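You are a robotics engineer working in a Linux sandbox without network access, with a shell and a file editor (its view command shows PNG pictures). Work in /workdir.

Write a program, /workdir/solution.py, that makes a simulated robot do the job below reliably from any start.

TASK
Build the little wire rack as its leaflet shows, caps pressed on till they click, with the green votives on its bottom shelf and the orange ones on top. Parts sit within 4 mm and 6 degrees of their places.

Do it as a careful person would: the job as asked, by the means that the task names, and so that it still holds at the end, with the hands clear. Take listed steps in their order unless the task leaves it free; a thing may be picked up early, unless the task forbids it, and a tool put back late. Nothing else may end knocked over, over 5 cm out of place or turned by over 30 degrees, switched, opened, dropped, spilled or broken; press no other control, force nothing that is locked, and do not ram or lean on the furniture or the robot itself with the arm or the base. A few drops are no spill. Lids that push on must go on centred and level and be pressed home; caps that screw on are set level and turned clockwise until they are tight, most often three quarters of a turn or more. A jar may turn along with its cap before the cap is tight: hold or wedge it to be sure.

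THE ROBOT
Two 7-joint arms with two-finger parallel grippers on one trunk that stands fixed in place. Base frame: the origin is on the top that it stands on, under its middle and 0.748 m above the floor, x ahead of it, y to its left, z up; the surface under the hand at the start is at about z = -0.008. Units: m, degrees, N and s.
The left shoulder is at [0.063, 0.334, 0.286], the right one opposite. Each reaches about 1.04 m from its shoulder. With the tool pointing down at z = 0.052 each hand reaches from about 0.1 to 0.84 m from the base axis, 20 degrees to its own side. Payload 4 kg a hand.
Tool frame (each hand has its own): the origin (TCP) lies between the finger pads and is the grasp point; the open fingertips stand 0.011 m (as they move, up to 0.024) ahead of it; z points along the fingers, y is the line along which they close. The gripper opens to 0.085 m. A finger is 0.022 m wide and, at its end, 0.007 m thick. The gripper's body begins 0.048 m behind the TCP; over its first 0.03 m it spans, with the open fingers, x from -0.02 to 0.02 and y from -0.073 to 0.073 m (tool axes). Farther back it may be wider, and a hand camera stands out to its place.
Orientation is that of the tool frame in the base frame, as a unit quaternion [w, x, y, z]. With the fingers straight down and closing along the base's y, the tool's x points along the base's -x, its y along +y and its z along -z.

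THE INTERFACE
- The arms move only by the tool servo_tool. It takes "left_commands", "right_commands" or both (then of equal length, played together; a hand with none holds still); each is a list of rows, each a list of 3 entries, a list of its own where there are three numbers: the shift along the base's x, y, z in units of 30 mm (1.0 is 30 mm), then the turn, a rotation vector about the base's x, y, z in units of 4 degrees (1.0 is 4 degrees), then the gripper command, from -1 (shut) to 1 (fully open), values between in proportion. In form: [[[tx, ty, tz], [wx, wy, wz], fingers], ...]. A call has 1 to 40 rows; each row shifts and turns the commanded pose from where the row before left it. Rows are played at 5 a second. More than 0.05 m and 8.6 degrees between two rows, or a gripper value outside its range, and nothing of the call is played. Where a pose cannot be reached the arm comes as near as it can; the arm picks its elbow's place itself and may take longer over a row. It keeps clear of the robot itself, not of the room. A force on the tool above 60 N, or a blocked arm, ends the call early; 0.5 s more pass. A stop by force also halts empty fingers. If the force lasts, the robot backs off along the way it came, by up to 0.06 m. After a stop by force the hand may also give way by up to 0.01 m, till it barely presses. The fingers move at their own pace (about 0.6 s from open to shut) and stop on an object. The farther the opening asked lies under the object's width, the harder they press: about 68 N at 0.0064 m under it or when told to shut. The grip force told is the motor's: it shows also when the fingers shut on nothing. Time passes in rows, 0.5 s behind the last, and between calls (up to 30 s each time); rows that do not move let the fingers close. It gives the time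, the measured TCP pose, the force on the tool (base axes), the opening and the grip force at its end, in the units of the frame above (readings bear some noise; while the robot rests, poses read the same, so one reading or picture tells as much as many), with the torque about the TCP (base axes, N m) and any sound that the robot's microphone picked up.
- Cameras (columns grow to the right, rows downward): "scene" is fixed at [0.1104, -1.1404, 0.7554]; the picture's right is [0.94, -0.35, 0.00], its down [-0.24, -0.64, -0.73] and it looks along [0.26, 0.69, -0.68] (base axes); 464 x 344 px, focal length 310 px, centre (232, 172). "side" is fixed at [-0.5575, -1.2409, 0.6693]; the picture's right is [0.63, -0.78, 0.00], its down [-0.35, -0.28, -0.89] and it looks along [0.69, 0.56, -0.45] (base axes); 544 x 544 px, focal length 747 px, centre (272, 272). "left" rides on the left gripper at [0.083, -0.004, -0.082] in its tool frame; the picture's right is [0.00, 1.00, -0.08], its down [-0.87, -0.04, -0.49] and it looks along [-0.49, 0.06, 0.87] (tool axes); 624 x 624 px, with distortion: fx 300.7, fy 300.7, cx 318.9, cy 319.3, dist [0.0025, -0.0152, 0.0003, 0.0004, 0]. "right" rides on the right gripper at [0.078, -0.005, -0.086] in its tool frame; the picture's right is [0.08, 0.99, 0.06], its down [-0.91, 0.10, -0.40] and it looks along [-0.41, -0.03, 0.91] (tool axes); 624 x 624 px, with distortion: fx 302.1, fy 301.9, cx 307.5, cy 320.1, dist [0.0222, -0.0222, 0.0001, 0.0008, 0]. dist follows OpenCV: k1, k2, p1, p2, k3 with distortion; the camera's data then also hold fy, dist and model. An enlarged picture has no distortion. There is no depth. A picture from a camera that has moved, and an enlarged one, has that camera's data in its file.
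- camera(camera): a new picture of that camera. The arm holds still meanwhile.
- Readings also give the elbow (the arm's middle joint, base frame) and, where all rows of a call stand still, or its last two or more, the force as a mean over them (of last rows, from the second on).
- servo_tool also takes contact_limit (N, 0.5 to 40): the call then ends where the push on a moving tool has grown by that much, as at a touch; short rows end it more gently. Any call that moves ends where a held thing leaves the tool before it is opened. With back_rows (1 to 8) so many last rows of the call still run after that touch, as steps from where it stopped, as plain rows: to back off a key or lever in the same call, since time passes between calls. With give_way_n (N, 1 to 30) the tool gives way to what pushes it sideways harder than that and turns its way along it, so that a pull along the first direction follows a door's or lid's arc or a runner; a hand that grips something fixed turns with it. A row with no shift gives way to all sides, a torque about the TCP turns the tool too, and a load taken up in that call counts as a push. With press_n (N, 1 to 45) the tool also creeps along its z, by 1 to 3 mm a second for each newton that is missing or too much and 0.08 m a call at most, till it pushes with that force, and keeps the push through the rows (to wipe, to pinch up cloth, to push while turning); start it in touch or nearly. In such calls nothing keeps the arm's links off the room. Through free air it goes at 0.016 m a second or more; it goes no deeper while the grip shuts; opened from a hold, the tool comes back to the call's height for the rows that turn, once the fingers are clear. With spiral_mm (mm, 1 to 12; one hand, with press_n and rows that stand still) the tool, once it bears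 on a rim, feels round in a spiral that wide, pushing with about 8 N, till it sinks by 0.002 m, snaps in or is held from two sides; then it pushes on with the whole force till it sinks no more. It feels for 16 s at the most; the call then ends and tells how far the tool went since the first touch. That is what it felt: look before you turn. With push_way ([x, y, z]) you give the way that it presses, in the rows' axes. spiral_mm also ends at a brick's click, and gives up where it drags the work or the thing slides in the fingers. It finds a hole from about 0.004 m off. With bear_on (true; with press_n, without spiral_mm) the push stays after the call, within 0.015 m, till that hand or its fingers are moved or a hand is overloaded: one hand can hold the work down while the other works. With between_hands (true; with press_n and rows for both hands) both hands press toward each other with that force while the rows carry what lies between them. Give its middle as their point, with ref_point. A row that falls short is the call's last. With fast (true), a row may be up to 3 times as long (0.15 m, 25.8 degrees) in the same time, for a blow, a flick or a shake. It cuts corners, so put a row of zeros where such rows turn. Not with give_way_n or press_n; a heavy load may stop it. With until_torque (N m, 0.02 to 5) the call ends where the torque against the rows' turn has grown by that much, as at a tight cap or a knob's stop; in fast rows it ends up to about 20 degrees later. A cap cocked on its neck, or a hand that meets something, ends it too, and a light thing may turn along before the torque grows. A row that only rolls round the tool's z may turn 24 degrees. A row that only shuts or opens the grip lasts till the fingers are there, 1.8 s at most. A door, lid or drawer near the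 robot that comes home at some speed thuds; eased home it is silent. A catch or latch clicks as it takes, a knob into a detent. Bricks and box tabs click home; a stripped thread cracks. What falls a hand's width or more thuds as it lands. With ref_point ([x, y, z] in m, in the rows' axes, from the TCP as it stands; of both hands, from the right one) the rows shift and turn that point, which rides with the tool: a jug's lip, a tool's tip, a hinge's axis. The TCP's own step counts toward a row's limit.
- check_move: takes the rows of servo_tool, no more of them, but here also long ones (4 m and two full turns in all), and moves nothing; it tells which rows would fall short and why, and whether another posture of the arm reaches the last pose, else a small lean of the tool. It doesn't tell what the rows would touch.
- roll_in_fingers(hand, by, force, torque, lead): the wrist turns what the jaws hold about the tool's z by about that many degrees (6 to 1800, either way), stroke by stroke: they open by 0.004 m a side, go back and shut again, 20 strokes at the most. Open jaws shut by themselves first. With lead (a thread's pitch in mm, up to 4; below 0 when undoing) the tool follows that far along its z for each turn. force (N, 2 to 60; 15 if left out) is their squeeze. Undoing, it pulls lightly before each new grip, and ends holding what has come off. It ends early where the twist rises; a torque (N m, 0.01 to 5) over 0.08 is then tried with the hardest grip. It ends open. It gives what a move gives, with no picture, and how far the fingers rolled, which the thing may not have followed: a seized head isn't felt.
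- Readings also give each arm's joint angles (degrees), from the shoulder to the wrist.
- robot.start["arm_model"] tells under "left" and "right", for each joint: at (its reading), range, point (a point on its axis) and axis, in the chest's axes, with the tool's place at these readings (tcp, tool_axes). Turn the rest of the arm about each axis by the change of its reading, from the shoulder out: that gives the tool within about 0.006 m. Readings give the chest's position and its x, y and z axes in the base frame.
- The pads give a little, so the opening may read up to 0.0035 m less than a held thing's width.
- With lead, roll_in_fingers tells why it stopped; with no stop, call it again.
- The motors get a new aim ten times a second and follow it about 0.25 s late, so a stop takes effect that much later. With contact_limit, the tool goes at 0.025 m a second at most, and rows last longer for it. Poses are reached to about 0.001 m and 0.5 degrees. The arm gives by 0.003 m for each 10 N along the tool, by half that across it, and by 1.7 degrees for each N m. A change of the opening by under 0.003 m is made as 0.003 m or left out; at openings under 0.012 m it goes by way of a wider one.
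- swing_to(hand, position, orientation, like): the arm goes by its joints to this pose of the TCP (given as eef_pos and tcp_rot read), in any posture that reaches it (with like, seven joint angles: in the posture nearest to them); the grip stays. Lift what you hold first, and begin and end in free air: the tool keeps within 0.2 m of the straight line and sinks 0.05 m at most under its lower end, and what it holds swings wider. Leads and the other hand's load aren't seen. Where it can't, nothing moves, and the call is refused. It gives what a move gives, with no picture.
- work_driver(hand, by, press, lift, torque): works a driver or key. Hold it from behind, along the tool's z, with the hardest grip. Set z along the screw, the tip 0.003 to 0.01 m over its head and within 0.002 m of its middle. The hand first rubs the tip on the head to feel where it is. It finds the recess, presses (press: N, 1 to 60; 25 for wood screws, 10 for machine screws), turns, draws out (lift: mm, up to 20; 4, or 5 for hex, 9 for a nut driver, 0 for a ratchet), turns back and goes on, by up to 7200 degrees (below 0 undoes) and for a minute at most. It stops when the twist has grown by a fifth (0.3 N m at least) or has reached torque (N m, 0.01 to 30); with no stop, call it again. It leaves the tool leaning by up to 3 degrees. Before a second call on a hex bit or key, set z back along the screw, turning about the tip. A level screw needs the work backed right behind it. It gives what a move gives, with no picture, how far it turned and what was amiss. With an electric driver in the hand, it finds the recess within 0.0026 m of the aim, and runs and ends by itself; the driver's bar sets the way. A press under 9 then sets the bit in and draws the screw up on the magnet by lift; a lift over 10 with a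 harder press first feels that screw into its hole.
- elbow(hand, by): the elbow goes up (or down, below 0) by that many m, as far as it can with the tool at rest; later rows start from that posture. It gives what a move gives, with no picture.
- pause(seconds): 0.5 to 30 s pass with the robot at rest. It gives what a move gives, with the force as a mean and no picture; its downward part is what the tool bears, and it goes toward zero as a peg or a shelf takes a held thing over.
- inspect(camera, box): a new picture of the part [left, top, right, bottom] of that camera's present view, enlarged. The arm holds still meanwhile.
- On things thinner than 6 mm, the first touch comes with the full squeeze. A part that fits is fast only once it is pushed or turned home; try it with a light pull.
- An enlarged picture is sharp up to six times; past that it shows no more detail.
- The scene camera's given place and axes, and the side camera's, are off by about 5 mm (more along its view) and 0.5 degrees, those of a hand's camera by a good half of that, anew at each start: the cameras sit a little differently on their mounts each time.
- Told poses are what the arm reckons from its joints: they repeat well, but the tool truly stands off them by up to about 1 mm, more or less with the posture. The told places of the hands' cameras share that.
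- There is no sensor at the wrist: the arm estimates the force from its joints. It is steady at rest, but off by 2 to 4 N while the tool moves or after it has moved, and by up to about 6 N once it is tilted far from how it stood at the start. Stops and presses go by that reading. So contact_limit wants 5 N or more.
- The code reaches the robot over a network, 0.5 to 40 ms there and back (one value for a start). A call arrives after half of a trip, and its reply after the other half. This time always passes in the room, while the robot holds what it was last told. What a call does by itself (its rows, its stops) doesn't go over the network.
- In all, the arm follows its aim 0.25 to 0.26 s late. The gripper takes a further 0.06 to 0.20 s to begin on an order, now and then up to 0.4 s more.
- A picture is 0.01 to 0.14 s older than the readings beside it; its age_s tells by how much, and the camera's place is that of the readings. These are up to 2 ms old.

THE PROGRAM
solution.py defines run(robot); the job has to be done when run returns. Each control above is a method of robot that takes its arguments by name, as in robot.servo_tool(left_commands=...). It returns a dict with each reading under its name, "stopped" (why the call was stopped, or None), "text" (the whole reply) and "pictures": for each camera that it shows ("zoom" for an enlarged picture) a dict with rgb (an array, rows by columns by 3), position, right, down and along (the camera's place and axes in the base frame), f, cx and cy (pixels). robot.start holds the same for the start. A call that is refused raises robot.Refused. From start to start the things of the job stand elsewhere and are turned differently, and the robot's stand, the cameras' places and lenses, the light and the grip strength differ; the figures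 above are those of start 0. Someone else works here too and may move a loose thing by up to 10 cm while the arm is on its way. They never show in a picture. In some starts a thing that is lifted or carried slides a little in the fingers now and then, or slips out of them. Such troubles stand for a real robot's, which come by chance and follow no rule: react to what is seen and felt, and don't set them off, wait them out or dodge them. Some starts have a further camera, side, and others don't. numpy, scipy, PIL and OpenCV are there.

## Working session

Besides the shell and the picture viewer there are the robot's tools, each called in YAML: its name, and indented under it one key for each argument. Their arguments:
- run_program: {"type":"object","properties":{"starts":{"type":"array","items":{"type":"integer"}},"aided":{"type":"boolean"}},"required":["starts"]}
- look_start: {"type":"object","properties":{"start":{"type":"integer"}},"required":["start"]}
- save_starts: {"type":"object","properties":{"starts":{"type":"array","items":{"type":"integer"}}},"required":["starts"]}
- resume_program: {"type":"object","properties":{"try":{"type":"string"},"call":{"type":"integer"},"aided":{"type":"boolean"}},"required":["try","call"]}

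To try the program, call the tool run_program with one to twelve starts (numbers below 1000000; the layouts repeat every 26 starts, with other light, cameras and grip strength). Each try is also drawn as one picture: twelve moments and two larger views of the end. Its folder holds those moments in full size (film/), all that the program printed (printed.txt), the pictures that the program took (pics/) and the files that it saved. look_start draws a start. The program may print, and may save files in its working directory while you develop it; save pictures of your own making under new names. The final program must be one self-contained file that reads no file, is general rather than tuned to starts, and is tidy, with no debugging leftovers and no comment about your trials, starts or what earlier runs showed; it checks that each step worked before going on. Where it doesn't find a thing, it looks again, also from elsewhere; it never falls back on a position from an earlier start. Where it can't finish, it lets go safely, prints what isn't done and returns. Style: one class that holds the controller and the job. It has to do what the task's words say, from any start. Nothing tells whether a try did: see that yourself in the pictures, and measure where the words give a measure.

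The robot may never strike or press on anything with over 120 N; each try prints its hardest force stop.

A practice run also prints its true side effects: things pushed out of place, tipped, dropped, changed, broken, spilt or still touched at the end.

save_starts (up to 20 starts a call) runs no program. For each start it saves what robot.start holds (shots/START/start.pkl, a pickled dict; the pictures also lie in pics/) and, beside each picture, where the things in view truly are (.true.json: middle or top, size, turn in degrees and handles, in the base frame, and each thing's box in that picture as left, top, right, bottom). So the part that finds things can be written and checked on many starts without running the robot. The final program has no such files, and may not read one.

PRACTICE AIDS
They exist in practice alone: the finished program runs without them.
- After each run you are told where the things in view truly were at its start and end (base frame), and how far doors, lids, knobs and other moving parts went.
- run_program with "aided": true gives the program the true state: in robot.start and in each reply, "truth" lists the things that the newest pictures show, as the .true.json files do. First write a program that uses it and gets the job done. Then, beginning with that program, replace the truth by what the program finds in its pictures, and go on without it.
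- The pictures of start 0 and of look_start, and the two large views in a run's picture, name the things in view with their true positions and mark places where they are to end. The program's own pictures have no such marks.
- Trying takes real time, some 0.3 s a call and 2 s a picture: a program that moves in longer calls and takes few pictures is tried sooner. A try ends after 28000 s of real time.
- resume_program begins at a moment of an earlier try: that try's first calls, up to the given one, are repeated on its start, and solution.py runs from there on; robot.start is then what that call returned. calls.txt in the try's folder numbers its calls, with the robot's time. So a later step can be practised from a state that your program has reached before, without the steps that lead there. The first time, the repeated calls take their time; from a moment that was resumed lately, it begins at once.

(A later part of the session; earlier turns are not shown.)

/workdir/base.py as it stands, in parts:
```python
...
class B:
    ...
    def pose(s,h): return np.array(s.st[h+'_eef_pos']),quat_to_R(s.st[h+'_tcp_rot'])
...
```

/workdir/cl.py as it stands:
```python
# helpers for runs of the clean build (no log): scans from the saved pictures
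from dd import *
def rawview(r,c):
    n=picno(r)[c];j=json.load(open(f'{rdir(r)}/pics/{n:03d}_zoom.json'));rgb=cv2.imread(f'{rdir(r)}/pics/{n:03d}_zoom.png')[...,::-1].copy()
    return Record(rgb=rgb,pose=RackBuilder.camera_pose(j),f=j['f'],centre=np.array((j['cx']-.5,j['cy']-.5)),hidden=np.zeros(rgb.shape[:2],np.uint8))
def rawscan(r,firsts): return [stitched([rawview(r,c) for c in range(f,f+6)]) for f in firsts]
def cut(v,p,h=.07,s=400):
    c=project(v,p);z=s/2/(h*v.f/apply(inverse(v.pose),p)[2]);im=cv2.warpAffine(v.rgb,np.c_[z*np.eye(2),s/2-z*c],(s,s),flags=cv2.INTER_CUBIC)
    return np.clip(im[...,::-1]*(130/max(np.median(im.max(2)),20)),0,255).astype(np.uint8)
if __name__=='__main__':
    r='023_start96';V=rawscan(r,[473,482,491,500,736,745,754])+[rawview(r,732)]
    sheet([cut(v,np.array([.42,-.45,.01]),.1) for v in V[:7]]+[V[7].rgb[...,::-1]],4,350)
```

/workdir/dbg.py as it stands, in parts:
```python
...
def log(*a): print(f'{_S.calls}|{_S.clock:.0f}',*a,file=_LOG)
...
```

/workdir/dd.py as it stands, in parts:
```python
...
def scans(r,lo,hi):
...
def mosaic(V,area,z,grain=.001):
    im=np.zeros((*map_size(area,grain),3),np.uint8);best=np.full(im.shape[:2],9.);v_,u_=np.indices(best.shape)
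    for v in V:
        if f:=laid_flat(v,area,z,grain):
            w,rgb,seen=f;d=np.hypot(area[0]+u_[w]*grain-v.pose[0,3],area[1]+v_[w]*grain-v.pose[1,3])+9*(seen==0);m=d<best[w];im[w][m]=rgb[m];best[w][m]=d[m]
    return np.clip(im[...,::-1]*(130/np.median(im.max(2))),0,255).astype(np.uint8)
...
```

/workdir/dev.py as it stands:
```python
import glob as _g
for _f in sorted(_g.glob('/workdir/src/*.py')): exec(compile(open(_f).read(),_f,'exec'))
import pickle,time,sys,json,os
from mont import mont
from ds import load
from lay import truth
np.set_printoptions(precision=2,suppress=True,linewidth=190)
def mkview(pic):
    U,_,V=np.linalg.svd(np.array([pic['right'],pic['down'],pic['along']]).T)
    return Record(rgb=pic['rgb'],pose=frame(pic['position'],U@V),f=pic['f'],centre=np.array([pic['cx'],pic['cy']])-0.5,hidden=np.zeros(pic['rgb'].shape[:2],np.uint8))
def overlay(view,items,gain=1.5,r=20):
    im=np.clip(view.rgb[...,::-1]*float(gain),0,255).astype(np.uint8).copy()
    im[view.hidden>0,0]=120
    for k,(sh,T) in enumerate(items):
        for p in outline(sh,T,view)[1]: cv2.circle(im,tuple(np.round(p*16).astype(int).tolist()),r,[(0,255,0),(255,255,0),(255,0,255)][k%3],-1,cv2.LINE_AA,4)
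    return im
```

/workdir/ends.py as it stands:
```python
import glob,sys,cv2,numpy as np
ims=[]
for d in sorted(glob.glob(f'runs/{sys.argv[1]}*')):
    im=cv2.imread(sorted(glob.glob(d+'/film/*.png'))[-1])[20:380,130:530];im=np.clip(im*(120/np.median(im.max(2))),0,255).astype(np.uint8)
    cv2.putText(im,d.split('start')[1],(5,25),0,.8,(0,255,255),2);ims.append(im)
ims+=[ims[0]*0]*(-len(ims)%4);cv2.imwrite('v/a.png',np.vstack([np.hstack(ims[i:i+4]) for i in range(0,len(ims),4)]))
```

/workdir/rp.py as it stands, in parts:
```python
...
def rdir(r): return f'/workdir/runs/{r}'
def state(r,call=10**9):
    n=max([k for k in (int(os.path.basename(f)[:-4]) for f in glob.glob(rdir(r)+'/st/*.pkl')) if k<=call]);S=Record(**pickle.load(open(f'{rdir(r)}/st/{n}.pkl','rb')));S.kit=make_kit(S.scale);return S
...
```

run_program:
  starts: [98,99,100,101,102,103,104,105,106,107,108,109]

```text
start 98: the program ran to its end; ended at 2024 s after 1973 calls; force stops 0; side effects: none; picture: runs/033_start98/film.png
truly, at the start (base frame, m): footed wire shelf middle [0.282, -0.087, 0.014], turned -92.0 degrees; long post middle [0.385, -0.247, 0.067], turned -154.0 degrees; long post middle [0.436, -0.031, 0.067], turned 151.0 degrees; long post middle [0.416, -0.012, 0.067], turned -178.0 degrees; long post middle [0.423, -0.276, 0.067], turned -54.0 degrees; small wire shelf middle [0.335, 0.198, 0.004], turned -126.0 degrees; short post middle [0.454, -0.052, 0.054], turned -56.0 degrees; short post middle [0.478, 0.007, 0.054], turned -94.0 degrees; short post middle [0.42, -0.22, 0.054], turned 17.0 degrees; short post middle [0.446, -0.255, 0.054], turned -52.0 degrees; small wire shelf middle [0.23, -0.365, 0.004], turned 93.0 degrees; guard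 rail middle [0.514, -0.381, 0.022], turned 105.0 degrees; guard rail middle [0.478, -0.39, 0.022], turned 105.0 degrees; green votive middle [0.56, 0.151, 0.021], turned -108.0 degrees; green votive middle [0.536, 0.243, 0.021], turned -124.0 degrees; orange votive middle [0.469, 0.108, 0.021], turned -84.0 degrees
truly, at the end (base frame, m): footed wire shelf middle [0.282, -0.087, 0.014], turned -93.0 degrees; long post middle [0.33, -0.188, 0.073], turned -157.0 degrees; long post middle [0.234, 0.013, 0.073], turned 131.0 degrees; long post middle [0.339, 0.008, 0.073], turned 179.0 degrees; long post middle [0.225, -0.183, 0.073], turned -70.0 degrees; small wire shelf middle [0.282, -0.087, 0.182], turned 87.0 degrees; short post middle [0.33, -0.188, 0.159], turned -74.0 degrees; short post middle [0.339, 0.008, 0.159], turned -117.0 degrees; short post middle [0.234, 0.014, 0.159], turned 14.0 degrees; short post middle [0.225, -0.183, 0.159], turned -77.0 degrees; small wire shelf middle [0.282, -0.087, 0.109], turned 87.0 degrees; guard rail middle [0.514, -0.381, 0.022], turned 105.0 degrees; guard rail middle [0.478, -0.39, 0.022], turned 105.0 degrees; green votive middle [0.284, -0.056, 0.039], turned -125.0 degrees; green votive middle [0.281, -0.124, 0.039], turned -171.0 degrees; orange votive middle [0.469, 0.108, 0.021], turned -84.0 degrees
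Setback: injected; looking again.
Setback: a shelf slipped out of the fingers; looking again.
Setback: a shelf slipped out of the fingers; looking again.
Setback: a shelf slipped out of the fingers; looking again.
Setback: injected; looking again.
Stopped: no cap is to be seen where a hand can take it.
Not done: 1 x cap not fitted, 2 x rail not fitted, 2 x orange votive not fitted.

start 99: the program ran to its end; ended at 1133 s after 863 calls; force stops 0; side effects: none; picture: runs/033_start99/film.png
truly, at the start (base frame, m): footed wire shelf middle [0.31, -0.284, 0.018], turned -77.0 degrees; long post middle [0.48, -0.196, 0.077], turned -8.0 degrees; long post middle [0.509, -0.443, 0.077], turned -151.0 degrees; long post middle [0.439, -0.39, 0.077], turned -36.0 degrees; long post middle [0.476, -0.426, 0.077], turned -9.0 degrees; small wire shelf middle [0.172, -0.015, 0.007], turned -83.0 degrees; short post middle [0.516, -0.183, 0.062], turned -117.0 degrees; short post middle [0.533, -0.149, 0.062], turned 119.0 degrees; short post middle [0.467, -0.146, 0.062], turned -113.0 degrees; short post middle [0.481, -0.377, 0.062], turned -118.0 degrees; small wire shelf middle [0.278, -0.578, 0.007], turned -127.0 degrees; guard rail middle [0.583, -0.612, 0.027], turned 80.0 degrees; guard rail middle [0.543, -0.605, 0.027], turned 80.0 degrees; green votive middle [0.583, -0.009, 0.026], turned 123.0 degrees; green votive middle [0.446, 0.027, 0.026], turned 35.0 degrees; orange votive middle [0.338, 0.045, 0.026], turned 142.0 degrees
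truly, at the end (base frame, m): footed wire shelf middle [0.31, -0.284, 0.018], turned -77.0 degrees; long post middle [0.341, -0.165, 0.083], turned 6.0 degrees; long post middle [0.229, -0.191, 0.083], turned -92.0 degrees; long post middle [0.39, -0.376, 0.083], turned -38.0 degrees; long post middle [0.278, -0.402, 0.083], turned -11.0 degrees; small wire shelf middle [0.31, -0.283, 0.123], turned -77.0 degrees; short post middle [0.341, -0.165, 0.178], turned -106.0 degrees; short post middle [0.278, -0.403, 0.178], turned 87.0 degrees; short post middle [0.39, -0.376, 0.178], turned -144.0 degrees; short post middle [0.229, -0.191, 0.178], turned -74.0 degrees; small wire shelf middle [0.31, -0.284, 0.203], turned -77.0 degrees; guard rail middle [0.247, -0.298, 0.222], turned 103.0 degrees; guard rail middle [0.373, -0.268, 0.222], turned 103.0 degrees; green votive middle [0.301, -0.248, 0.046], turned 81.0 degrees; green votive middle [0.318, -0.321, 0.046], turned 6.0 degrees; orange votive middle [0.318, -0.32, 0.236], turned 95.0 degrees
Setback: injected; looking again.
Setback: a votive is not where it should be; looking again.
Setback: injected; looking again.
The rack is built and stocked.

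start 100: the program ran to its end; ended at 825 s after 786 calls; force stops 0; side effects: none; picture: runs/033_start100/film.png
truly, at the start (base frame, m): footed wire shelf middle [0.292, -0.305, 0.01], turned -93.0 degrees; long post middle [0.368, -0.567, 0.066], turned 115.0 degrees; long post middle [0.371, -0.531, 0.066], turned 175.0 degrees; long post middle [0.434, -0.294, 0.066], turned -9.0 degrees; long post middle [0.337, -0.551, 0.066], turned -66.0 degrees; small wire shelf middle [0.231, -0.055, -0.001], turned 172.0 degrees; short post middle [0.481, -0.3, 0.052], turned 17.0 degrees; short post middle [0.489, -0.257, 0.052], turned -10.0 degrees; short post middle [0.437, -0.26, 0.052], turned 30.0 degrees; short post middle [0.351, -0.508, 0.052], turned -165.0 degrees; small wire shelf middle [0.039, -0.544, -0.001], turned 97.0 degrees; guard rail middle [0.429, -0.681, 0.018], turned 99.0 degrees; guard rail middle [0.39, -0.687, 0.018], turned 99.0 degrees; green votive middle [0.432, -0.395, 0.017], turned -121.0 degrees; green votive middle [0.403, -0.196, 0.017], turned -169.0 degrees; orange votive middle [0.484, -0.176, 0.017], turned -137.0 degrees
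truly, at the end (base frame, m): footed wire shelf middle [0.292, -0.304, 0.01], turned -93.0 degrees; long post middle [0.241, -0.198, 0.072], turned -173.0 degrees; long post middle [0.232, -0.405, 0.072], turned -168.0 degrees; long post middle [0.342, -0.41, 0.072], turned -28.0 degrees; long post middle [0.352, -0.203, 0.072], turned -8.0 degrees; small wire shelf middle [0.164, -0.022, -0.001], turned 172.0 degrees; short post middle [0.342, -0.41, 0.163], turned 0.0 degrees; short post middle [0.352, -0.203, 0.163], turned 3.0 degrees; short post middle [0.241, -0.199, 0.163], turned 57.0 degrees; short post middle [0.232, -0.405, 0.163], turned -153.0 degrees; small wire shelf middle [0.292, -0.304, 0.11], turned -93.0 degrees; guard rail middle [0.429, -0.681, 0.018], turned 99.0 degrees; guard rail middle [0.39, -0.687, 0.018], turned 99.0 degrees; green votive middle [0.291, -0.34, 0.037], turned -78.0 degrees; green votive middle [0.293, -0.269, 0.037], turned -142.0 degrees; orange votive middle [0.484, -0.176, 0.017], turned -137.0 degrees
Setback: injected; looking again.
Setback: the fingers got no hold on a shelf; looking again.
Stopped: no shelf is to be seen where a hand can take it.
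Not done: 1 x shelf not fitted, 4 x cap not fitted, 2 x rail not fitted, 2 x orange votive not fitted.

start 101: the program ran to its end; ended at 1739 s after 2122 calls; force stops 0; side effects: none; picture: runs/033_start101/film.png
truly, at the start (base frame, m): footed wire shelf middle [0.229, -0.403, 0.015], turned 98.0 degrees; long post middle [0.53, -0.56, 0.072], turned -165.0 degrees; long post middle [0.473, -0.528, 0.072], turned -157.0 degrees; long post middle [0.411, -0.211, 0.072], turned -37.0 degrees; long post middle [0.442, -0.227, 0.072], turned -33.0 degrees; small wire shelf middle [0.199, -0.149, 0.005], turned -79.0 degrees; short post middle [0.395, -0.236, 0.058], turned -149.0 degrees; short post middle [0.517, -0.507, 0.058], turned 74.0 degrees; short post middle [0.365, -0.219, 0.058], turned 114.0 degrees; short post middle [0.5, -0.537, 0.058], turned 13.0 degrees; small wire shelf middle [0.273, -0.712, 0.005], turned -89.0 degrees; guard rail middle [0.523, -0.679, 0.024], turned 96.0 degrees; guard rail middle [0.483, -0.683, 0.024], turned 96.0 degrees; green votive middle [0.395, -0.329, 0.023], turned -57.0 degrees; green votive middle [0.486, -0.094, 0.023], turned -90.0 degrees; orange votive middle [0.517, -0.446, 0.023], turned -80.0 degrees
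truly, at the end (base frame, m): footed wire shelf middle [0.227, -0.403, 0.015], turned 98.0 degrees; long post middle [0.298, -0.499, 0.078], turned -156.0 degrees; long post middle [0.183, -0.516, 0.079], turned 158.0 degrees; long post middle [0.157, -0.307, 0.078], turned -82.0 degrees; long post middle [0.268, -0.291, 0.078], turned -52.0 degrees; small wire shelf middle [0.228, -0.402, 0.132], turned -82.0 degrees; short post middle [0.395, -0.236, 0.058], turned -149.0 degrees; short post middle [0.517, -0.507, 0.058], turned 74.0 degrees; short post middle [0.365, -0.219, 0.058], turned 114.0 degrees; short post middle [0.5, -0.537, 0.058], turned 13.0 degrees; small wire shelf middle [0.242, -0.516, 0.057], turned -82.0 degrees; guard rail middle [0.523, -0.679, 0.024], turned 96.0 degrees; guard rail middle [0.483, -0.683, 0.024], turned 96.0 degrees; green votive middle [0.215, -0.349, 0.043], turned -79.0 degrees; green votive middle [0.395, -0.458, 0.019], turned -107.0 degrees; orange votive middle [0.517, -0.446, 0.023], turned -80.0 degrees
Setback: injected; looking again.
Setback: a shelf is not where it should be; looking again.
Setback: a shelf would not go into its place; looking again.
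Setback: a shelf is off its place; looking again.
Stopped: no shelf is to be seen where a hand can take it.
Not done: 1 x shelf not fitted, 4 x short post not fitted, 1 x shelf not fitted, 4 x cap not fitted, 2 x rail not fitted, 2 x orange votive not fitted.

start 102: the program ran to its end; ended at 1365 s after 914 calls; force stops 0; side effects: none; picture: runs/033_start102/film.png
truly, at the start (base frame, m): footed wire shelf middle [0.172, 0.049, 0.012], turned 80.0 degrees; long post middle [0.478, 0.109, 0.066], turned -2.0 degrees; long post middle [0.491, -0.061, 0.066], turned 141.0 degrees; long post middle [0.448, -0.048, 0.066], turned 178.0 degrees; long post middle [0.42, 0.127, 0.066], turned 96.0 degrees; small wire shelf middle [0.205, 0.339, 0.002], turned -81.0 degrees; short post middle [0.429, 0.082, 0.053], turned -99.0 degrees; short post middle [0.415, -0.087, 0.053], turned 154.0 degrees; short post middle [0.449, -0.086, 0.053], turned -180.0 degrees; short post middle [0.453, 0.138, 0.053], turned -10.0 degrees; small wire shelf middle [0.302, -0.227, 0.002], turned -80.0 degrees; guard rail middle [0.476, -0.259, 0.02], turned 80.0 degrees; guard rail middle [0.439, -0.253, 0.02], turned 80.0 degrees; green votive middle [0.481, 0.009, 0.019], turned 152.0 degrees; green votive middle [0.538, 0.37, 0.019], turned 82.0 degrees; orange votive middle [0.376, 0.093, 0.019], turned 164.0 degrees
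truly, at the end (base frame, m): footed wire shelf middle [0.171, 0.049, 0.012], turned 80.0 degrees; long post middle [0.135, 0.157, 0.072], turned 35.0 degrees; long post middle [0.24, 0.138, 0.072], turned 175.0 degrees; long post middle [0.1, -0.04, 0.072], turned -177.0 degrees; long post middle [0.205, -0.059, 0.072], turned 98.0 degrees; small wire shelf middle [0.17, 0.049, 0.183], turned -100.0 degrees; short post middle [0.24, 0.138, 0.16], turned -79.0 degrees; short post middle [0.135, 0.157, 0.16], turned -155.0 degrees; short post middle [0.205, -0.059, 0.16], turned -144.0 degrees; short post middle [0.1, -0.04, 0.16], turned 9.0 degrees; small wire shelf middle [0.17, 0.05, 0.109], turned -100.0 degrees; guard rail middle [0.23, 0.038, 0.201], turned 80.0 degrees; guard rail middle [0.111, 0.059, 0.201], turned 80.0 degrees; green votive middle [0.165, 0.016, 0.038], turned -158.0 degrees; green votive middle [0.177, 0.083, 0.038], turned 13.0 degrees; orange votive middle [0.176, 0.083, 0.214], turned 134.0 degrees
Setback: injected; looking again.
Setback: injected; looking again.
The rack is built and stocked.

start 103: the program ran to its end; ended at 1604 s after 1313 calls; force stops 0; side effects: none; picture: runs/033_start103/film.png
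truly, at the start (base frame, m): footed wire shelf middle [0.242, -0.48, 0.01], turned -168.0 degrees; long post middle [0.528, -0.535, 0.068], turned 88.0 degrees; long post middle [0.488, -0.532, 0.068], turned -91.0 degrees; long post middle [0.425, -0.344, 0.068], turned -179.0 degrees; long post middle [0.446, -0.324, 0.068], turned 138.0 degrees; small wire shelf middle [0.23, -0.127, 0.0], turned -69.0 degrees; short post middle [0.525, -0.494, 0.054], turned -82.0 degrees; short post middle [0.437, -0.293, 0.054], turned -56.0 degrees; short post middle [0.401, -0.306, 0.054], turned -106.0 degrees; short post middle [0.476, -0.506, 0.054], turned -101.0 degrees; small wire shelf middle [0.327, -0.679, 0.0], turned 2.0 degrees; guard rail middle [0.555, -0.659, 0.019], turned 93.0 degrees; guard rail middle [0.515, -0.66, 0.019], turned 93.0 degrees; green votive middle [0.279, -0.325, 0.018], turned -67.0 degrees; green votive middle [0.48, -0.171, 0.018], turned 105.0 degrees; orange votive middle [0.518, -0.038, 0.018], turned 137.0 degrees
truly, at the end (base frame, m): footed wire shelf middle [0.242, -0.48, 0.01], turned -168.0 degrees; long post middle [0.151, -0.557, 0.074], turned 33.0 degrees; long post middle [0.358, -0.513, 0.074], turned -95.0 degrees; long post middle [0.334, -0.402, 0.074], turned 162.0 degrees; long post middle [0.127, -0.446, 0.074], turned 75.0 degrees; small wire shelf middle [0.242, -0.479, 0.113], turned -168.0 degrees; short post middle [0.151, -0.557, 0.167], turned -130.0 degrees; short post middle [0.335, -0.402, 0.167], turned -74.0 degrees; short post middle [0.128, -0.446, 0.167], turned -170.0 degrees; short post middle [0.358, -0.513, 0.167], turned -104.0 degrees; small wire shelf middle [0.243, -0.479, 0.191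], turned 12.0 degrees; guard rail middle [0.23, -0.417, 0.21], turned -168.0 degrees; guard rail middle [0.256, -0.541, 0.21], turned -168.0 degrees; green votive middle [0.279, -0.471, 0.038], turned -100.0 degrees; green votive middle [0.208, -0.486, 0.038], turned 37.0 degrees; orange votive middle [0.208, -0.486, 0.224], turned 55.0 degrees
Setback: a votive is not where it should be; looking again.
Setback: injected; looking again.
Setback: injected; looking again.
Setback: a rail slipped out of the fingers; looking again.
The rack is built and stocked.

start 104: the program ran to its end; ended at 1254 s after 938 calls; force stops 0; side effects: none; picture: runs/033_start104/film.png
truly, at the start (base frame, m): footed wire shelf middle [0.325, -0.4, 0.01], turned -85.0 degrees; long post middle [0.447, -0.518, 0.069], turned 174.0 degrees; long post middle [0.493, -0.422, 0.069], turned -81.0 degrees; long post middle [0.454, -0.39, 0.069], turned 118.0 degrees; long post middle [0.516, -0.52, 0.069], turned -43.0 degrees; small wire shelf middle [0.275, -0.14, 0.0], turned -95.0 degrees; short post middle [0.492, -0.5, 0.055], turned 35.0 degrees; short post middle [0.495, -0.382, 0.055], turned 157.0 degrees; short post middle [0.462, -0.347, 0.055], turned 19.0 degrees; short post middle [0.458, -0.559, 0.055], turned -69.0 degrees; small wire shelf middle [0.121, -0.68, 0.0], turned -176.0 degrees; guard rail middle [0.542, -0.696, 0.019], turned 90.0 degrees; guard rail middle [0.501, -0.695, 0.019], turned 90.0 degrees; green votive middle [0.492, -0.092, 0.018], turned -81.0 degrees; green votive middle [0.481, -0.231, 0.018], turned -120.0 degrees; orange votive middle [0.401, -0.202, 0.018], turned -160.0 degrees
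truly, at the end (base frame, m): footed wire shelf middle [0.325, -0.4, 0.01], turned -86.0 degrees; long post middle [0.259, -0.296, 0.075], turned -152.0 degrees; long post middle [0.276, -0.512, 0.075], turned -106.0 degrees; long post middle [0.374, -0.288, 0.075], turned 138.0 degrees; long post middle [0.391, -0.503, 0.075], turned -53.0 degrees; small wire shelf middle [0.326, -0.399, 0.195], turned 94.0 degrees; short post middle [0.391, -0.503, 0.17], turned 24.0 degrees; short post middle [0.259, -0.296, 0.17], turned 176.0 degrees; short post middle [0.276, -0.512, 0.17], turned -21.0 degrees; short post middle [0.374, -0.287, 0.17], turned -100.0 degrees; small wire shelf middle [0.325, -0.4, 0.115], turned -86.0 degrees; guard rail middle [0.39, -0.394, 0.214], turned 94.0 degrees; guard rail middle [0.261, -0.404, 0.214], turned 94.0 degrees; green votive middle [0.323, -0.363, 0.039], turned -121.0 degrees; green votive middle [0.328, -0.437, 0.039], turned -160.0 degrees; orange votive middle [0.327, -0.437, 0.228], turned 129.0 degrees
Setback: injected; looking again.
Setback: injected; looking again.
Setback: a cap is not where it should be; looking again.
The rack is built and stocked.

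start 105: the program ran to its end; ended at 2024 s after 1980 calls; force stops 0; side effects: rack cap0 on the floor; picture: runs/033_start105/film.png
truly, at the start (base frame, m): footed wire shelf middle [0.241, -0.279, 0.012], turned 89.0 degrees; long post middle [0.432, -0.382, 0.069], turned -128.0 degrees; long post middle [0.479, -0.256, 0.069], turned 105.0 degrees; long post middle [0.425, -0.349, 0.069], turned 130.0 degrees; long post middle [0.385, -0.323, 0.069], turned 78.0 degrees; small wire shelf middle [0.261, -0.048, 0.002], turned -3.0 degrees; short post middle [0.399, -0.375, 0.055], turned -159.0 degrees; short post middle [0.492, -0.284, 0.055], turned -135.0 degrees; short post middle [0.442, -0.22, 0.055], turned 123.0 degrees; short post middle [0.458, -0.284, 0.055], turned -138.0 degrees; small wire shelf middle [0.185, -0.548, 0.002], turned 73.0 degrees; guard rail middle [0.459, -0.537, 0.021], turned 78.0 degrees; guard rail middle [0.42, -0.529, 0.021], turned 78.0 degrees; green votive middle [0.471, -0.014, 0.02], turned -97.0 degrees; green votive middle [0.609, -0.058, 0.02], turned 69.0 degrees; orange votive middle [0.431, -0.065, 0.02], turned 166.0 degrees
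truly, at the end (base frame, m): footed wire shelf middle [0.24, -0.279, 0.012], turned 89.0 degrees; long post middle [0.186, -0.173, 0.075], turned -65.0 degrees; long post middle [0.183, -0.383, 0.075], turned 57.0 degrees; long post middle [0.298, -0.175, 0.075], turned 175.0 degrees; long post middle [0.295, -0.385, 0.075], turned 60.0 degrees; small wire shelf middle [0.241, -0.279, 0.114], turned 89.0 degrees; short post middle [0.182, -0.383, 0.167], turned -175.0 degrees; short post middle [0.294, -0.385, 0.167], turned -151.0 degrees; short post middle [0.186, -0.173, 0.167], turned 152.0 degrees; short post middle [0.298, -0.175, 0.167], turned -110.0 degrees; small wire shelf middle [0.24, -0.279, 0.192], turned -91.0 degrees; guard rail middle [0.459, -0.537, 0.021], turned 78.0 degrees; guard rail middle [0.42, -0.529, 0.021], turned 78.0 degrees; green votive middle [0.239, -0.315, 0.04], turned -128.0 degrees; green votive middle [0.241, -0.244, 0.04], turned -51.0 degrees; orange votive middle [0.431, -0.065, 0.02], turned 166.0 degrees
Setback: injected; looking again.
Setback: injected; looking again.
Stopped: no cap is to be seen where a hand can take it.
Not done: 1 x cap not fitted, 2 x rail not fitted, 2 x orange votive not fitted.

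start 106: the program ran to its end; ended at 1929 s after 1535 calls; force stops 0; side effects: none; picture: runs/033_start106/film.png
truly, at the start (base frame, m): footed wire shelf middle [0.26, -0.386, 0.008], turned -88.0 degrees; long post middle [0.379, -0.3, 0.064], turned 120.0 degrees; long post middle [0.407, -0.487, 0.064], turned 53.0 degrees; long post middle [0.423, -0.511, 0.064], turned -113.0 degrees; long post middle [0.36, -0.266, 0.064], turned -176.0 degrees; small wire shelf middle [0.224, -0.117, -0.003], turned -112.0 degrees; short post middle [0.43, -0.272, 0.05], turned -99.0 degrees; short post middle [0.388, -0.519, 0.05], turned 56.0 degrees; short post middle [0.398, -0.245, 0.05], turned -147.0 degrees; short post middle [0.371, -0.487, 0.05], turned 99.0 degrees; small wire shelf middle [0.246, -0.651, -0.003], turned -102.0 degrees; guard rail middle [0.468, -0.675, 0.016], turned 110.0 degrees; guard rail middle [0.431, -0.688, 0.016], turned 110.0 degrees; green votive middle [0.381, -0.36, 0.015], turned -43.0 degrees; green votive middle [0.475, -0.083, 0.015], turned -97.0 degrees; orange votive middle [0.45, -0.026, 0.015], turned -12.0 degrees
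truly, at the end (base frame, m): footed wire shelf middle [0.26, -0.388, 0.008], turned -88.0 degrees; long post middle [0.207, -0.494, 0.07], turned 61.0 degrees; long post middle [0.318, -0.491, 0.07], turned 13.0 degrees; long post middle [0.313, -0.283, 0.07], turned -78.0 degrees; long post middle [0.202, -0.286, 0.07], turned 171.0 degrees; small wire shelf middle [0.26, -0.388, 0.108], turned -89.0 degrees; short post middle [0.393, -0.271, 0.012], turned -93.0 degrees; short post middle [0.202, -0.286, 0.161], turned 103.0 degrees; short post middle [0.207, -0.494, 0.161], turned 155.0 degrees; short post middle [0.318, -0.491, 0.161], turned 105.0 degrees; small wire shelf middle [0.246, -0.651, -0.003], turned -102.0 degrees; guard rail middle [0.468, -0.675, 0.016], turned 110.0 degrees; guard rail middle [0.431, -0.688, 0.016], turned 110.0 degrees; green votive middle [0.261, -0.426, 0.035], turned -42.0 degrees; green votive middle [0.258, -0.355, 0.035], turned -111.0 degrees; orange votive middle [0.45, -0.026, 0.015], turned -12.0 degrees
Setback: injected; looking again.
Setback: the fingers got no hold on a long post; looking again.
Setback: a short post is not where it should be; looking again.
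Setback: injected; looking again.
Setback: the fingers got no hold on a short post; looking again.
Setback: the fingers got no hold on a short post; looking again.
Setback: the fingers got no hold on a short post; looking again.
Setback: the fingers got no hold on a short post; looking again.
Setback: the fingers got no hold on a short post; looking again.
Setback: the fingers got no hold on a short post; looking again.
Setback: the fingers got no hold on a short post; looking again.
Stopped: no short post is to be seen where a hand can take it.
Not done: 1 x short post not fitted, 1 x shelf not fitted, 4 x cap not fitted, 2 x rail not fitted, 2 x orange votive not fitted.

start 107: the program ran to its end; ended at 1210 s after 1205 calls; force stops 0; side effects: none; picture: runs/033_start107/film.png
truly, at the start (base frame, m): footed wire shelf middle [0.267, -0.254, 0.012], turned -91.0 degrees; long post middle [0.461, -0.379, 0.072], turned -14.0 degrees; long post middle [0.433, -0.2, 0.072], turned -106.0 degrees; long post middle [0.441, -0.159, 0.072], turned -111.0 degrees; long post middle [0.395, -0.212, 0.072], turned -26.0 degrees; small wire shelf middle [0.204, 0.008, 0.001], turned 89.0 degrees; short post middle [0.393, -0.371, 0.058], turned -142.0 degrees; short post middle [0.41, -0.337, 0.058], turned 65.0 degrees; short post middle [0.405, -0.177, 0.058], turned 130.0 degrees; short post middle [0.442, -0.346, 0.058], turned -54.0 degrees; small wire shelf middle [0.167, -0.525, 0.001], turned -5.0 degrees; guard rail middle [0.462, -0.567, 0.022], turned 97.0 degrees; guard rail middle [0.42, -0.572, 0.022], turned 97.0 degrees; green votive middle [0.541, 0.086, 0.02], turned 180.0 degrees; green votive middle [0.433, -0.277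, 0.02], turned 119.0 degrees; orange votive middle [0.469, -0.041, 0.02], turned -89.0 degrees
truly, at the end (base frame, m): footed wire shelf middle [0.266, -0.252, 0.012], turned -91.0 degrees; long post middle [0.323, -0.364, 0.079], turned -15.0 degrees; long post middle [0.205, -0.362, 0.079], turned -137.0 degrees; long post middle [0.208, -0.141, 0.079], turned -126.0 degrees; long post middle [0.326, -0.143, 0.079], turned -12.0 degrees; small wire shelf middle [0.265, -0.252, 0.202], turned 89.0 degrees; short post middle [0.326, -0.143, 0.176], turned -98.0 degrees; short post middle [0.322, -0.364, 0.176], turned 63.0 degrees; short post middle [0.208, -0.141, 0.176], turned 159.0 degrees; short post middle [0.205, -0.362, 0.176], turned -70.0 degrees; small wire shelf middle [0.266, -0.252, 0.119], turned 89.0 degrees; guard rail middle [0.462, -0.567, 0.022], turned 97.0 degrees; guard rail middle [0.42, -0.572, 0.022], turned 97.0 degrees; green votive middle [0.266, -0.215, 0.041], turned 149.0 degrees; green votive middle [0.264, -0.29, 0.041], turned 102.0 degrees; orange votive middle [0.469, -0.041, 0.02], turned -89.0 degrees
Setback: a votive is not where it should be; looking again.
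Setback: injected; looking again.
Stopped: no cap is to be seen where a hand can take it.
Not done: 4 x cap not fitted, 2 x rail not fitted, 2 x orange votive not fitted.

start 108: the program ran to its end; ended at 1193 s after 897 calls; force stops 0; side effects: none; picture: runs/033_start108/film.png
truly, at the start (base frame, m): footed wire shelf middle [0.334, -0.411, 0.016], turned -93.0 degrees; long post middle [0.454, -0.318, 0.072], turned -4.0 degrees; long post middle [0.487, -0.31, 0.072], turned -166.0 degrees; long post middle [0.455, -0.489, 0.072], turned -25.0 degrees; long post middle [0.44, -0.525, 0.072], turned -81.0 degrees; small wire shelf middle [0.166, -0.126, 0.006], turned -73.0 degrees; short post middle [0.488, -0.356, 0.059], turned -72.0 degrees; short post middle [0.445, -0.368, 0.059], turned 15.0 degrees; short post middle [0.502, -0.552, 0.059], turned -8.0 degrees; short post middle [0.491, -0.512, 0.059], turned -8.0 degrees; small wire shelf middle [0.099, -0.594, 0.006], turned -173.0 degrees; guard rail middle [0.475, -0.708, 0.025], turned 108.0 degrees; guard rail middle [0.438, -0.72, 0.025], turned 108.0 degrees; green votive middle [0.368, -0.175, 0.024], turned -86.0 degrees; green votive middle [0.461, -0.142, 0.024], turned -114.0 degrees; orange votive middle [0.471, -0.207, 0.024], turned -140.0 degrees
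truly, at the end (base frame, m): footed wire shelf middle [0.334, -0.411, 0.016], turned -93.0 degrees; long post middle [0.394, -0.312, 0.078], turned -7.0 degrees; long post middle [0.383, -0.517, 0.078], turned 159.0 degrees; long post middle [0.285, -0.306, 0.078], turned -1.0 degrees; long post middle [0.274, -0.511, 0.078], turned -98.0 degrees; small wire shelf middle [0.335, -0.412, 0.192], turned -93.0 degrees; short post middle [0.285, -0.306, 0.168], turned -60.0 degrees; short post middle [0.274, -0.511, 0.168], turned -18.0 degrees; short post middle [0.383, -0.517, 0.168], turned -34.0 degrees; short post middle [0.394, -0.311, 0.168], turned 19.0 degrees; small wire shelf middle [0.334, -0.412, 0.116], turned -93.0 degrees; guard rail middle [0.396, -0.414, 0.21], turned 87.0 degrees; guard rail middle [0.273, -0.408, 0.21], turned 87.0 degrees; green votive middle [0.336, -0.376, 0.043], turned -119.0 degrees; green votive middle [0.333, -0.445, 0.043], turned -180.0 degrees; orange votive middle [0.337, -0.377, 0.223], turned -173.0 degrees
Setback: injected; looking again.
Setback: injected; looking again.
The rack is built and stocked.

start 109: the program ran to its end; ended at 1499 s after 1167 calls; force stops 0; side effects: none; picture: runs/033_start109/film.png
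truly, at the start (base frame, m): footed wire shelf middle [0.252, -0.248, 0.014], turned 161.0 degrees; long post middle [0.532, -0.4, 0.068], turned 42.0 degrees; long post middle [0.48, -0.411, 0.068], turned -144.0 degrees; long post middle [0.498, -0.186, 0.068], turned -124.0 degrees; long post middle [0.489, -0.44, 0.068], turned 35.0 degrees; small wire shelf middle [0.23, -0.017, 0.004], turned 21.0 degrees; short post middle [0.492, -0.222, 0.055], turned -106.0 degrees; short post middle [0.521, -0.373, 0.055], turned 53.0 degrees; short post middle [0.446, -0.178, 0.055], turned -93.0 degrees; short post middle [0.46, -0.218, 0.055], turned -178.0 degrees; small wire shelf middle [0.19, -0.554, 0.004], turned 63.0 degrees; guard rail middle [0.528, -0.57, 0.022], turned 72.0 degrees; guard rail middle [0.492, -0.558, 0.022], turned 72.0 degrees; green votive middle [0.446, 0.043, 0.021], turned -117.0 degrees; green votive middle [0.571, 0.067, 0.021], turned 66.0 degrees; orange votive middle [0.524, -0.101, 0.021], turned -77.0 degrees
truly, at the end (base frame, m): footed wire shelf middle [0.252, -0.248, 0.014], turned 161.0 degrees; long post middle [0.173, -0.165, 0.074], turned 114.0 degrees; long post middle [0.33, -0.331, 0.074], turned -134.0 degrees; long post middle [0.139, -0.267, 0.074], turned 175.0 degrees; long post middle [0.364, -0.23, 0.074], turned 61.0 degrees; small wire shelf middle [0.252, -0.248, 0.111], turned -19.0 degrees; short post middle [0.364, -0.23, 0.162], turned -95.0 degrees; short post middle [0.33, -0.331, 0.162], turned 65.0 degrees; short post middle [0.139, -0.267, 0.162], turned -112.0 degrees; short post middle [0.173, -0.165, 0.162], turned -137.0 degrees; small wire shelf middle [0.252, -0.248, 0.185], turned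 161.0 degrees; guard rail middle [0.233, -0.305, 0.203], turned 161.0 degrees; guard rail middle [0.271, -0.191, 0.203], turned 162.0 degrees; green votive middle [0.284, -0.259, 0.04], turned -151.0 degrees; green votive middle [0.218, -0.237, 0.04], turned 17.0 degrees; orange votive middle [0.285, -0.259, 0.216], turned -95.0 degrees
Setback: injected; looking again.
Setback: injected; looking again.
The rack is built and stocked.
```

```bash
cd /workdir; for s in 100 107 98; do echo == $s; grep -v "servo\|swing" runs/033_start$s/log.txt | awk '/DROP/{n=NR} {a[NR]=$0} END{for(i=n;i<=NR;i++)print a[i]}' | grep -v "CAND [^cs]\|STEP\|M find_rack\|^[0-9|]*     \[" | sed 's/  */ /g' | cut -c1-150 | head -$([ $s = 100 ] && echo 24 || echo 9); done; python ends.py 033
```

```text
== 100
389|495 DROP short post [ 349.3 -507.4 144.2] 0.83
390|497 !! put injected
390|497 PRINT Setback: injected; looking again.
428|517 CAND short post 1 near [('16', 350, -504, 52, 'up'), ('-8', 518, -523, 52, 'up'), ('-16', 586, -487, 52, 'up')] cpu 32
428|517 SURVEY 0.9873 -7.8 [('sh', 82), ('vo', 88), ('vo', 88), ('ca', 91), ('ca', 86), ('ca', 83), ('ca', 81), ('ra', 78), ('ra', 77), ('sh', 54)] MB
428|517 CARRY False
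435|523 PLAN short post right [ 349.7 -503.6 6.6] cost 0.3 tilt 0 0 part 0 0 
440|530 M locate #71 [-0.1 -0.1 -0.0 0.0 0.0 0.0] 77/0.0/-0
448|542 M feel #72 [ 0.0 0.1 0.0 -0.0 0.1 -0.0] 50 0.2s
449|542 M aim #73 [-0.4 0.0 -0.0 0.0 0.0 0.0] 81/0.0/-2
453|551 SEAT True [ 0.5 -0.4 0.9]
456|555 M locate #74 [-0.2 0.1 0.0 0.0 0.0 0.0] 73/0.0/1
456|555 CARRY True
463|560 PLAN shelf right [231.0 -54.7 -8.4] cost 2.4 tilt 0 0 part 0 0 
470|565 M locate #79 [-0.0 -1.1 0.3 0.0 0.0 0.1] 86/0.0/0 75/0.0/0 66/0.0/0 65/0.0/0
478|575 M locate #83 [ 0.2 0.2 0.3 0.0 0.0 -0.0] 73/0.1/0 89/0.0/1 75/0.0/0 92/0.1/1 85/0.0/0
481|581 !! pick the fingers got no hold on a shelf
481|581 PRINT Setback: the fingers got no hold on a shelf; looking again.
523|615 CAND shelf 1 near [('32', 164, -22, -2, 'up'), ('5', 148, -131, -2, 'up'), ('-1', 314, -92, -1, 'up')] cpu 35
523|615 SURVEY 0.9873 -7.8 [('vo', 88), ('vo', 88), ('ca', 91), ('ca', 86), ('ca', 83), ('ca', 81), ('ra', 78), ('ra', 77), ('sh', 80)] MB 288 real 81
523|615 CARRY False
647|693 CAND shelf 1 all [('31', 164, -22, -2, 'up'), ('5', 369, -51, -1, 'up'), ('0', 179, 88, -1, 'up')] cpu 39
647|693 CAND cap 4 all [('39', 486, -773, 3, 'up'), ('33', 196, -686, 3, 'up'), ('31', 486, -664, 3, 'up'), ('29', 612, -699, 3, 'up'), ('-16', 279, 5
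647|693 SURVEY 0.9873 -7.8 [('sh', 79), ('vo', 87), ('vo', 85), ('ca', 91), ('ca', 85), ('ca', 83), ('ca', 81), ('ra', 79), ('ra', 78)] MB 304 real 92
== 107
516|649 DROP cap [ 385.5 -341.3 227.8] 0.65
517|651 !! put injected
517|651 PRINT Setback: injected; looking again.
560|685 CAND cap 1 near [('-27', 563, -358, 6, 'up'), ('-35', 535, -332, 6, 'up'), ('-37', 536, -393, 6, 'up')] cpu 131
677|784 CAND cap 1 all [('-10', 445, 344, 6, 'up'), ('-19', 469, 381, 5, 'up'), ('-21', 226, -345, 6, 'up')] cpu 186
718|842 CAND cap 1 near [('15', 227, -343, 6, 'up'), ('-27', 307, -149, 6, 'up'), ('-37', 202, -108, 6, 'up')] cpu 187
718|842 SURVEY 1.0534 -5.5 [('vo', 90), ('vo', 89), ('ca', 88), ('ca', 87), ('ca', 85), ('ra', 76), ('ra', 75), ('ca', 67)] MB 306 real 1248
718|842 CARRY False
837|911 CAND cap 4 all [('36', 599, -554, 6, 'up'), ('34', 364, -556, 6, 'up'), ('27', 581, -487, 6, 'up'), ('-9', 227, -344, 6, 'up'), ('-17', 444, 3
== 98
828|1022 DROP cap [ 585.3 -383.0 71.8] 0.07
829|1024 !! put injected
829|1024 PRINT Setback: injected; looking again.
867|1045 CAND cap 1 near [('-16', 702, -175, 6, 'up'), ('-18', 602, -338, 6, 'up'), ('-21', 747, -271, 6, 'up')] cpu 151
979|1137 CAND cap 1 all [('-18', 496, 524, 6, 'up'), ('-28', 462, 554, 6, 'up'), ('-29', 2, -43, 6, 'up')] cpu 206
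1020|1193 CAND cap 1 near [('0', 602, -337, 7, 'up'), ('-22', 696, -147, 6, 'up'), ('-23', 689, -135, 6, 'up')] cpu 290
1020|1193 SURVEY 0.9372 -4.3 [('vo', 89), ('vo', 88), ('ra', 79), ('ra', 78), ('ca', 51)] MB 306 real 2072
1020|1193 CARRY False
1140|1293 CAND cap 1 all [('-22', 436, 585, 6, 'up'), ('-22', 498, 525, 6, 'up'), ('-25', 744, -269, 6, 'up')] cpu 344
```

```bash
cd /workdir && cat rp.py | head -30; cat > z5.py <<'E'
from cl import *
ims=[]
for s in (98,107,106,100):
    r=f'033_start{s}';T=open(rdir(r)+'/log.txt').read();cs=[int(c) for c in re.findall(r'(\d+)\|\d+ CAND .* all ',T)]
    hi=cs[-1];V=scans(r,hi-125,hi);S=state(r);c=S.rack.pose[:3,3]
    ims.append(cv2.resize(mosaic(V,np.array([-.02,c[1]-.45,.74,c[1]+.45]),S.table+.005,.0008),(760,900),interpolation=cv2.INTER_AREA))
cv2.imwrite('v/a.png',np.vstack([np.hstack(ims[:2]),np.hstack(ims[2:])]))
E
python z5.py
```

```text
# replay helpers: views and feel cases of a run
from dev import *
import glob,re,types
sys.modules.setdefault('solution',sys.modules['dev'])
def rdir(r): return f'/workdir/runs/{r}'
def state(r,call=10**9):
    n=max([k for k in (int(os.path.basename(f)[:-4]) for f in glob.glob(rdir(r)+'/st/*.pkl')) if k<=call]);S=Record(**pickle.load(open(f'{rdir(r)}/st/{n}.pkl','rb')));S.kit=make_kit(S.scale);return S
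import functools
@functools.cache
def picno(r):
    C=[int(l.split()[0]) for l in open(rdir(r)+'/calls.txt') if 'inspect' in l]
    return dict(zip(C,sorted(int(os.path.basename(f).split('_')[0]) for f in glob.glob(rdir(r)+'/pics/*_zoom.png'))))
def pview(r,n,hand,width):
    n=picno(r)[n]
    j=json.load(open(f'{rdir(r)}/pics/{n:03d}_zoom.json'));rgb=cv2.imread(f'{rdir(r)}/pics/{n:03d}_zoom.png')[...,::-1].copy()
    hand.tool=RackBuilder.camera_pose(j)@inverse(hand.told_mount);hand.width=width
    return make_view(hand,rgb,j['f'],(j['cx']-.5,j['cy']-.5))
def feels(r):
    for l in open(rdir(r)+'/log.txt'):
        if m:=re.search(r'PLAN (.*) (right|left) .*tilt (\d+)',l): name,h,tilt=m[1],m[2],int(m[3]);first=True
        if m:=re.search(r' w ([\d.]+) ',l): w=float(m[1])*MM
        if 'M feel' in l and first and name!='shelf':
            first=False;c=int(l.split('|')[0]);S=state(r,c);hand=S.hands[h=='left'];v=pview(r,c,hand,w);k=S.kit[name]
            G=[g for g in k.grips if abs(180-tilt_of(g.pose)/DEG-tilt)<1]
            g=max(G,key=lambda g:(s.match if (s:=sight(v,k.held[0],hand.tool@inverse(g.pose),3*MM)) else 0))
            yield Record(run=r,call=c,view=v,kind=k,hold=inverse(g.pose),tool=hand.tool,tilt=tilt,line=l)
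```

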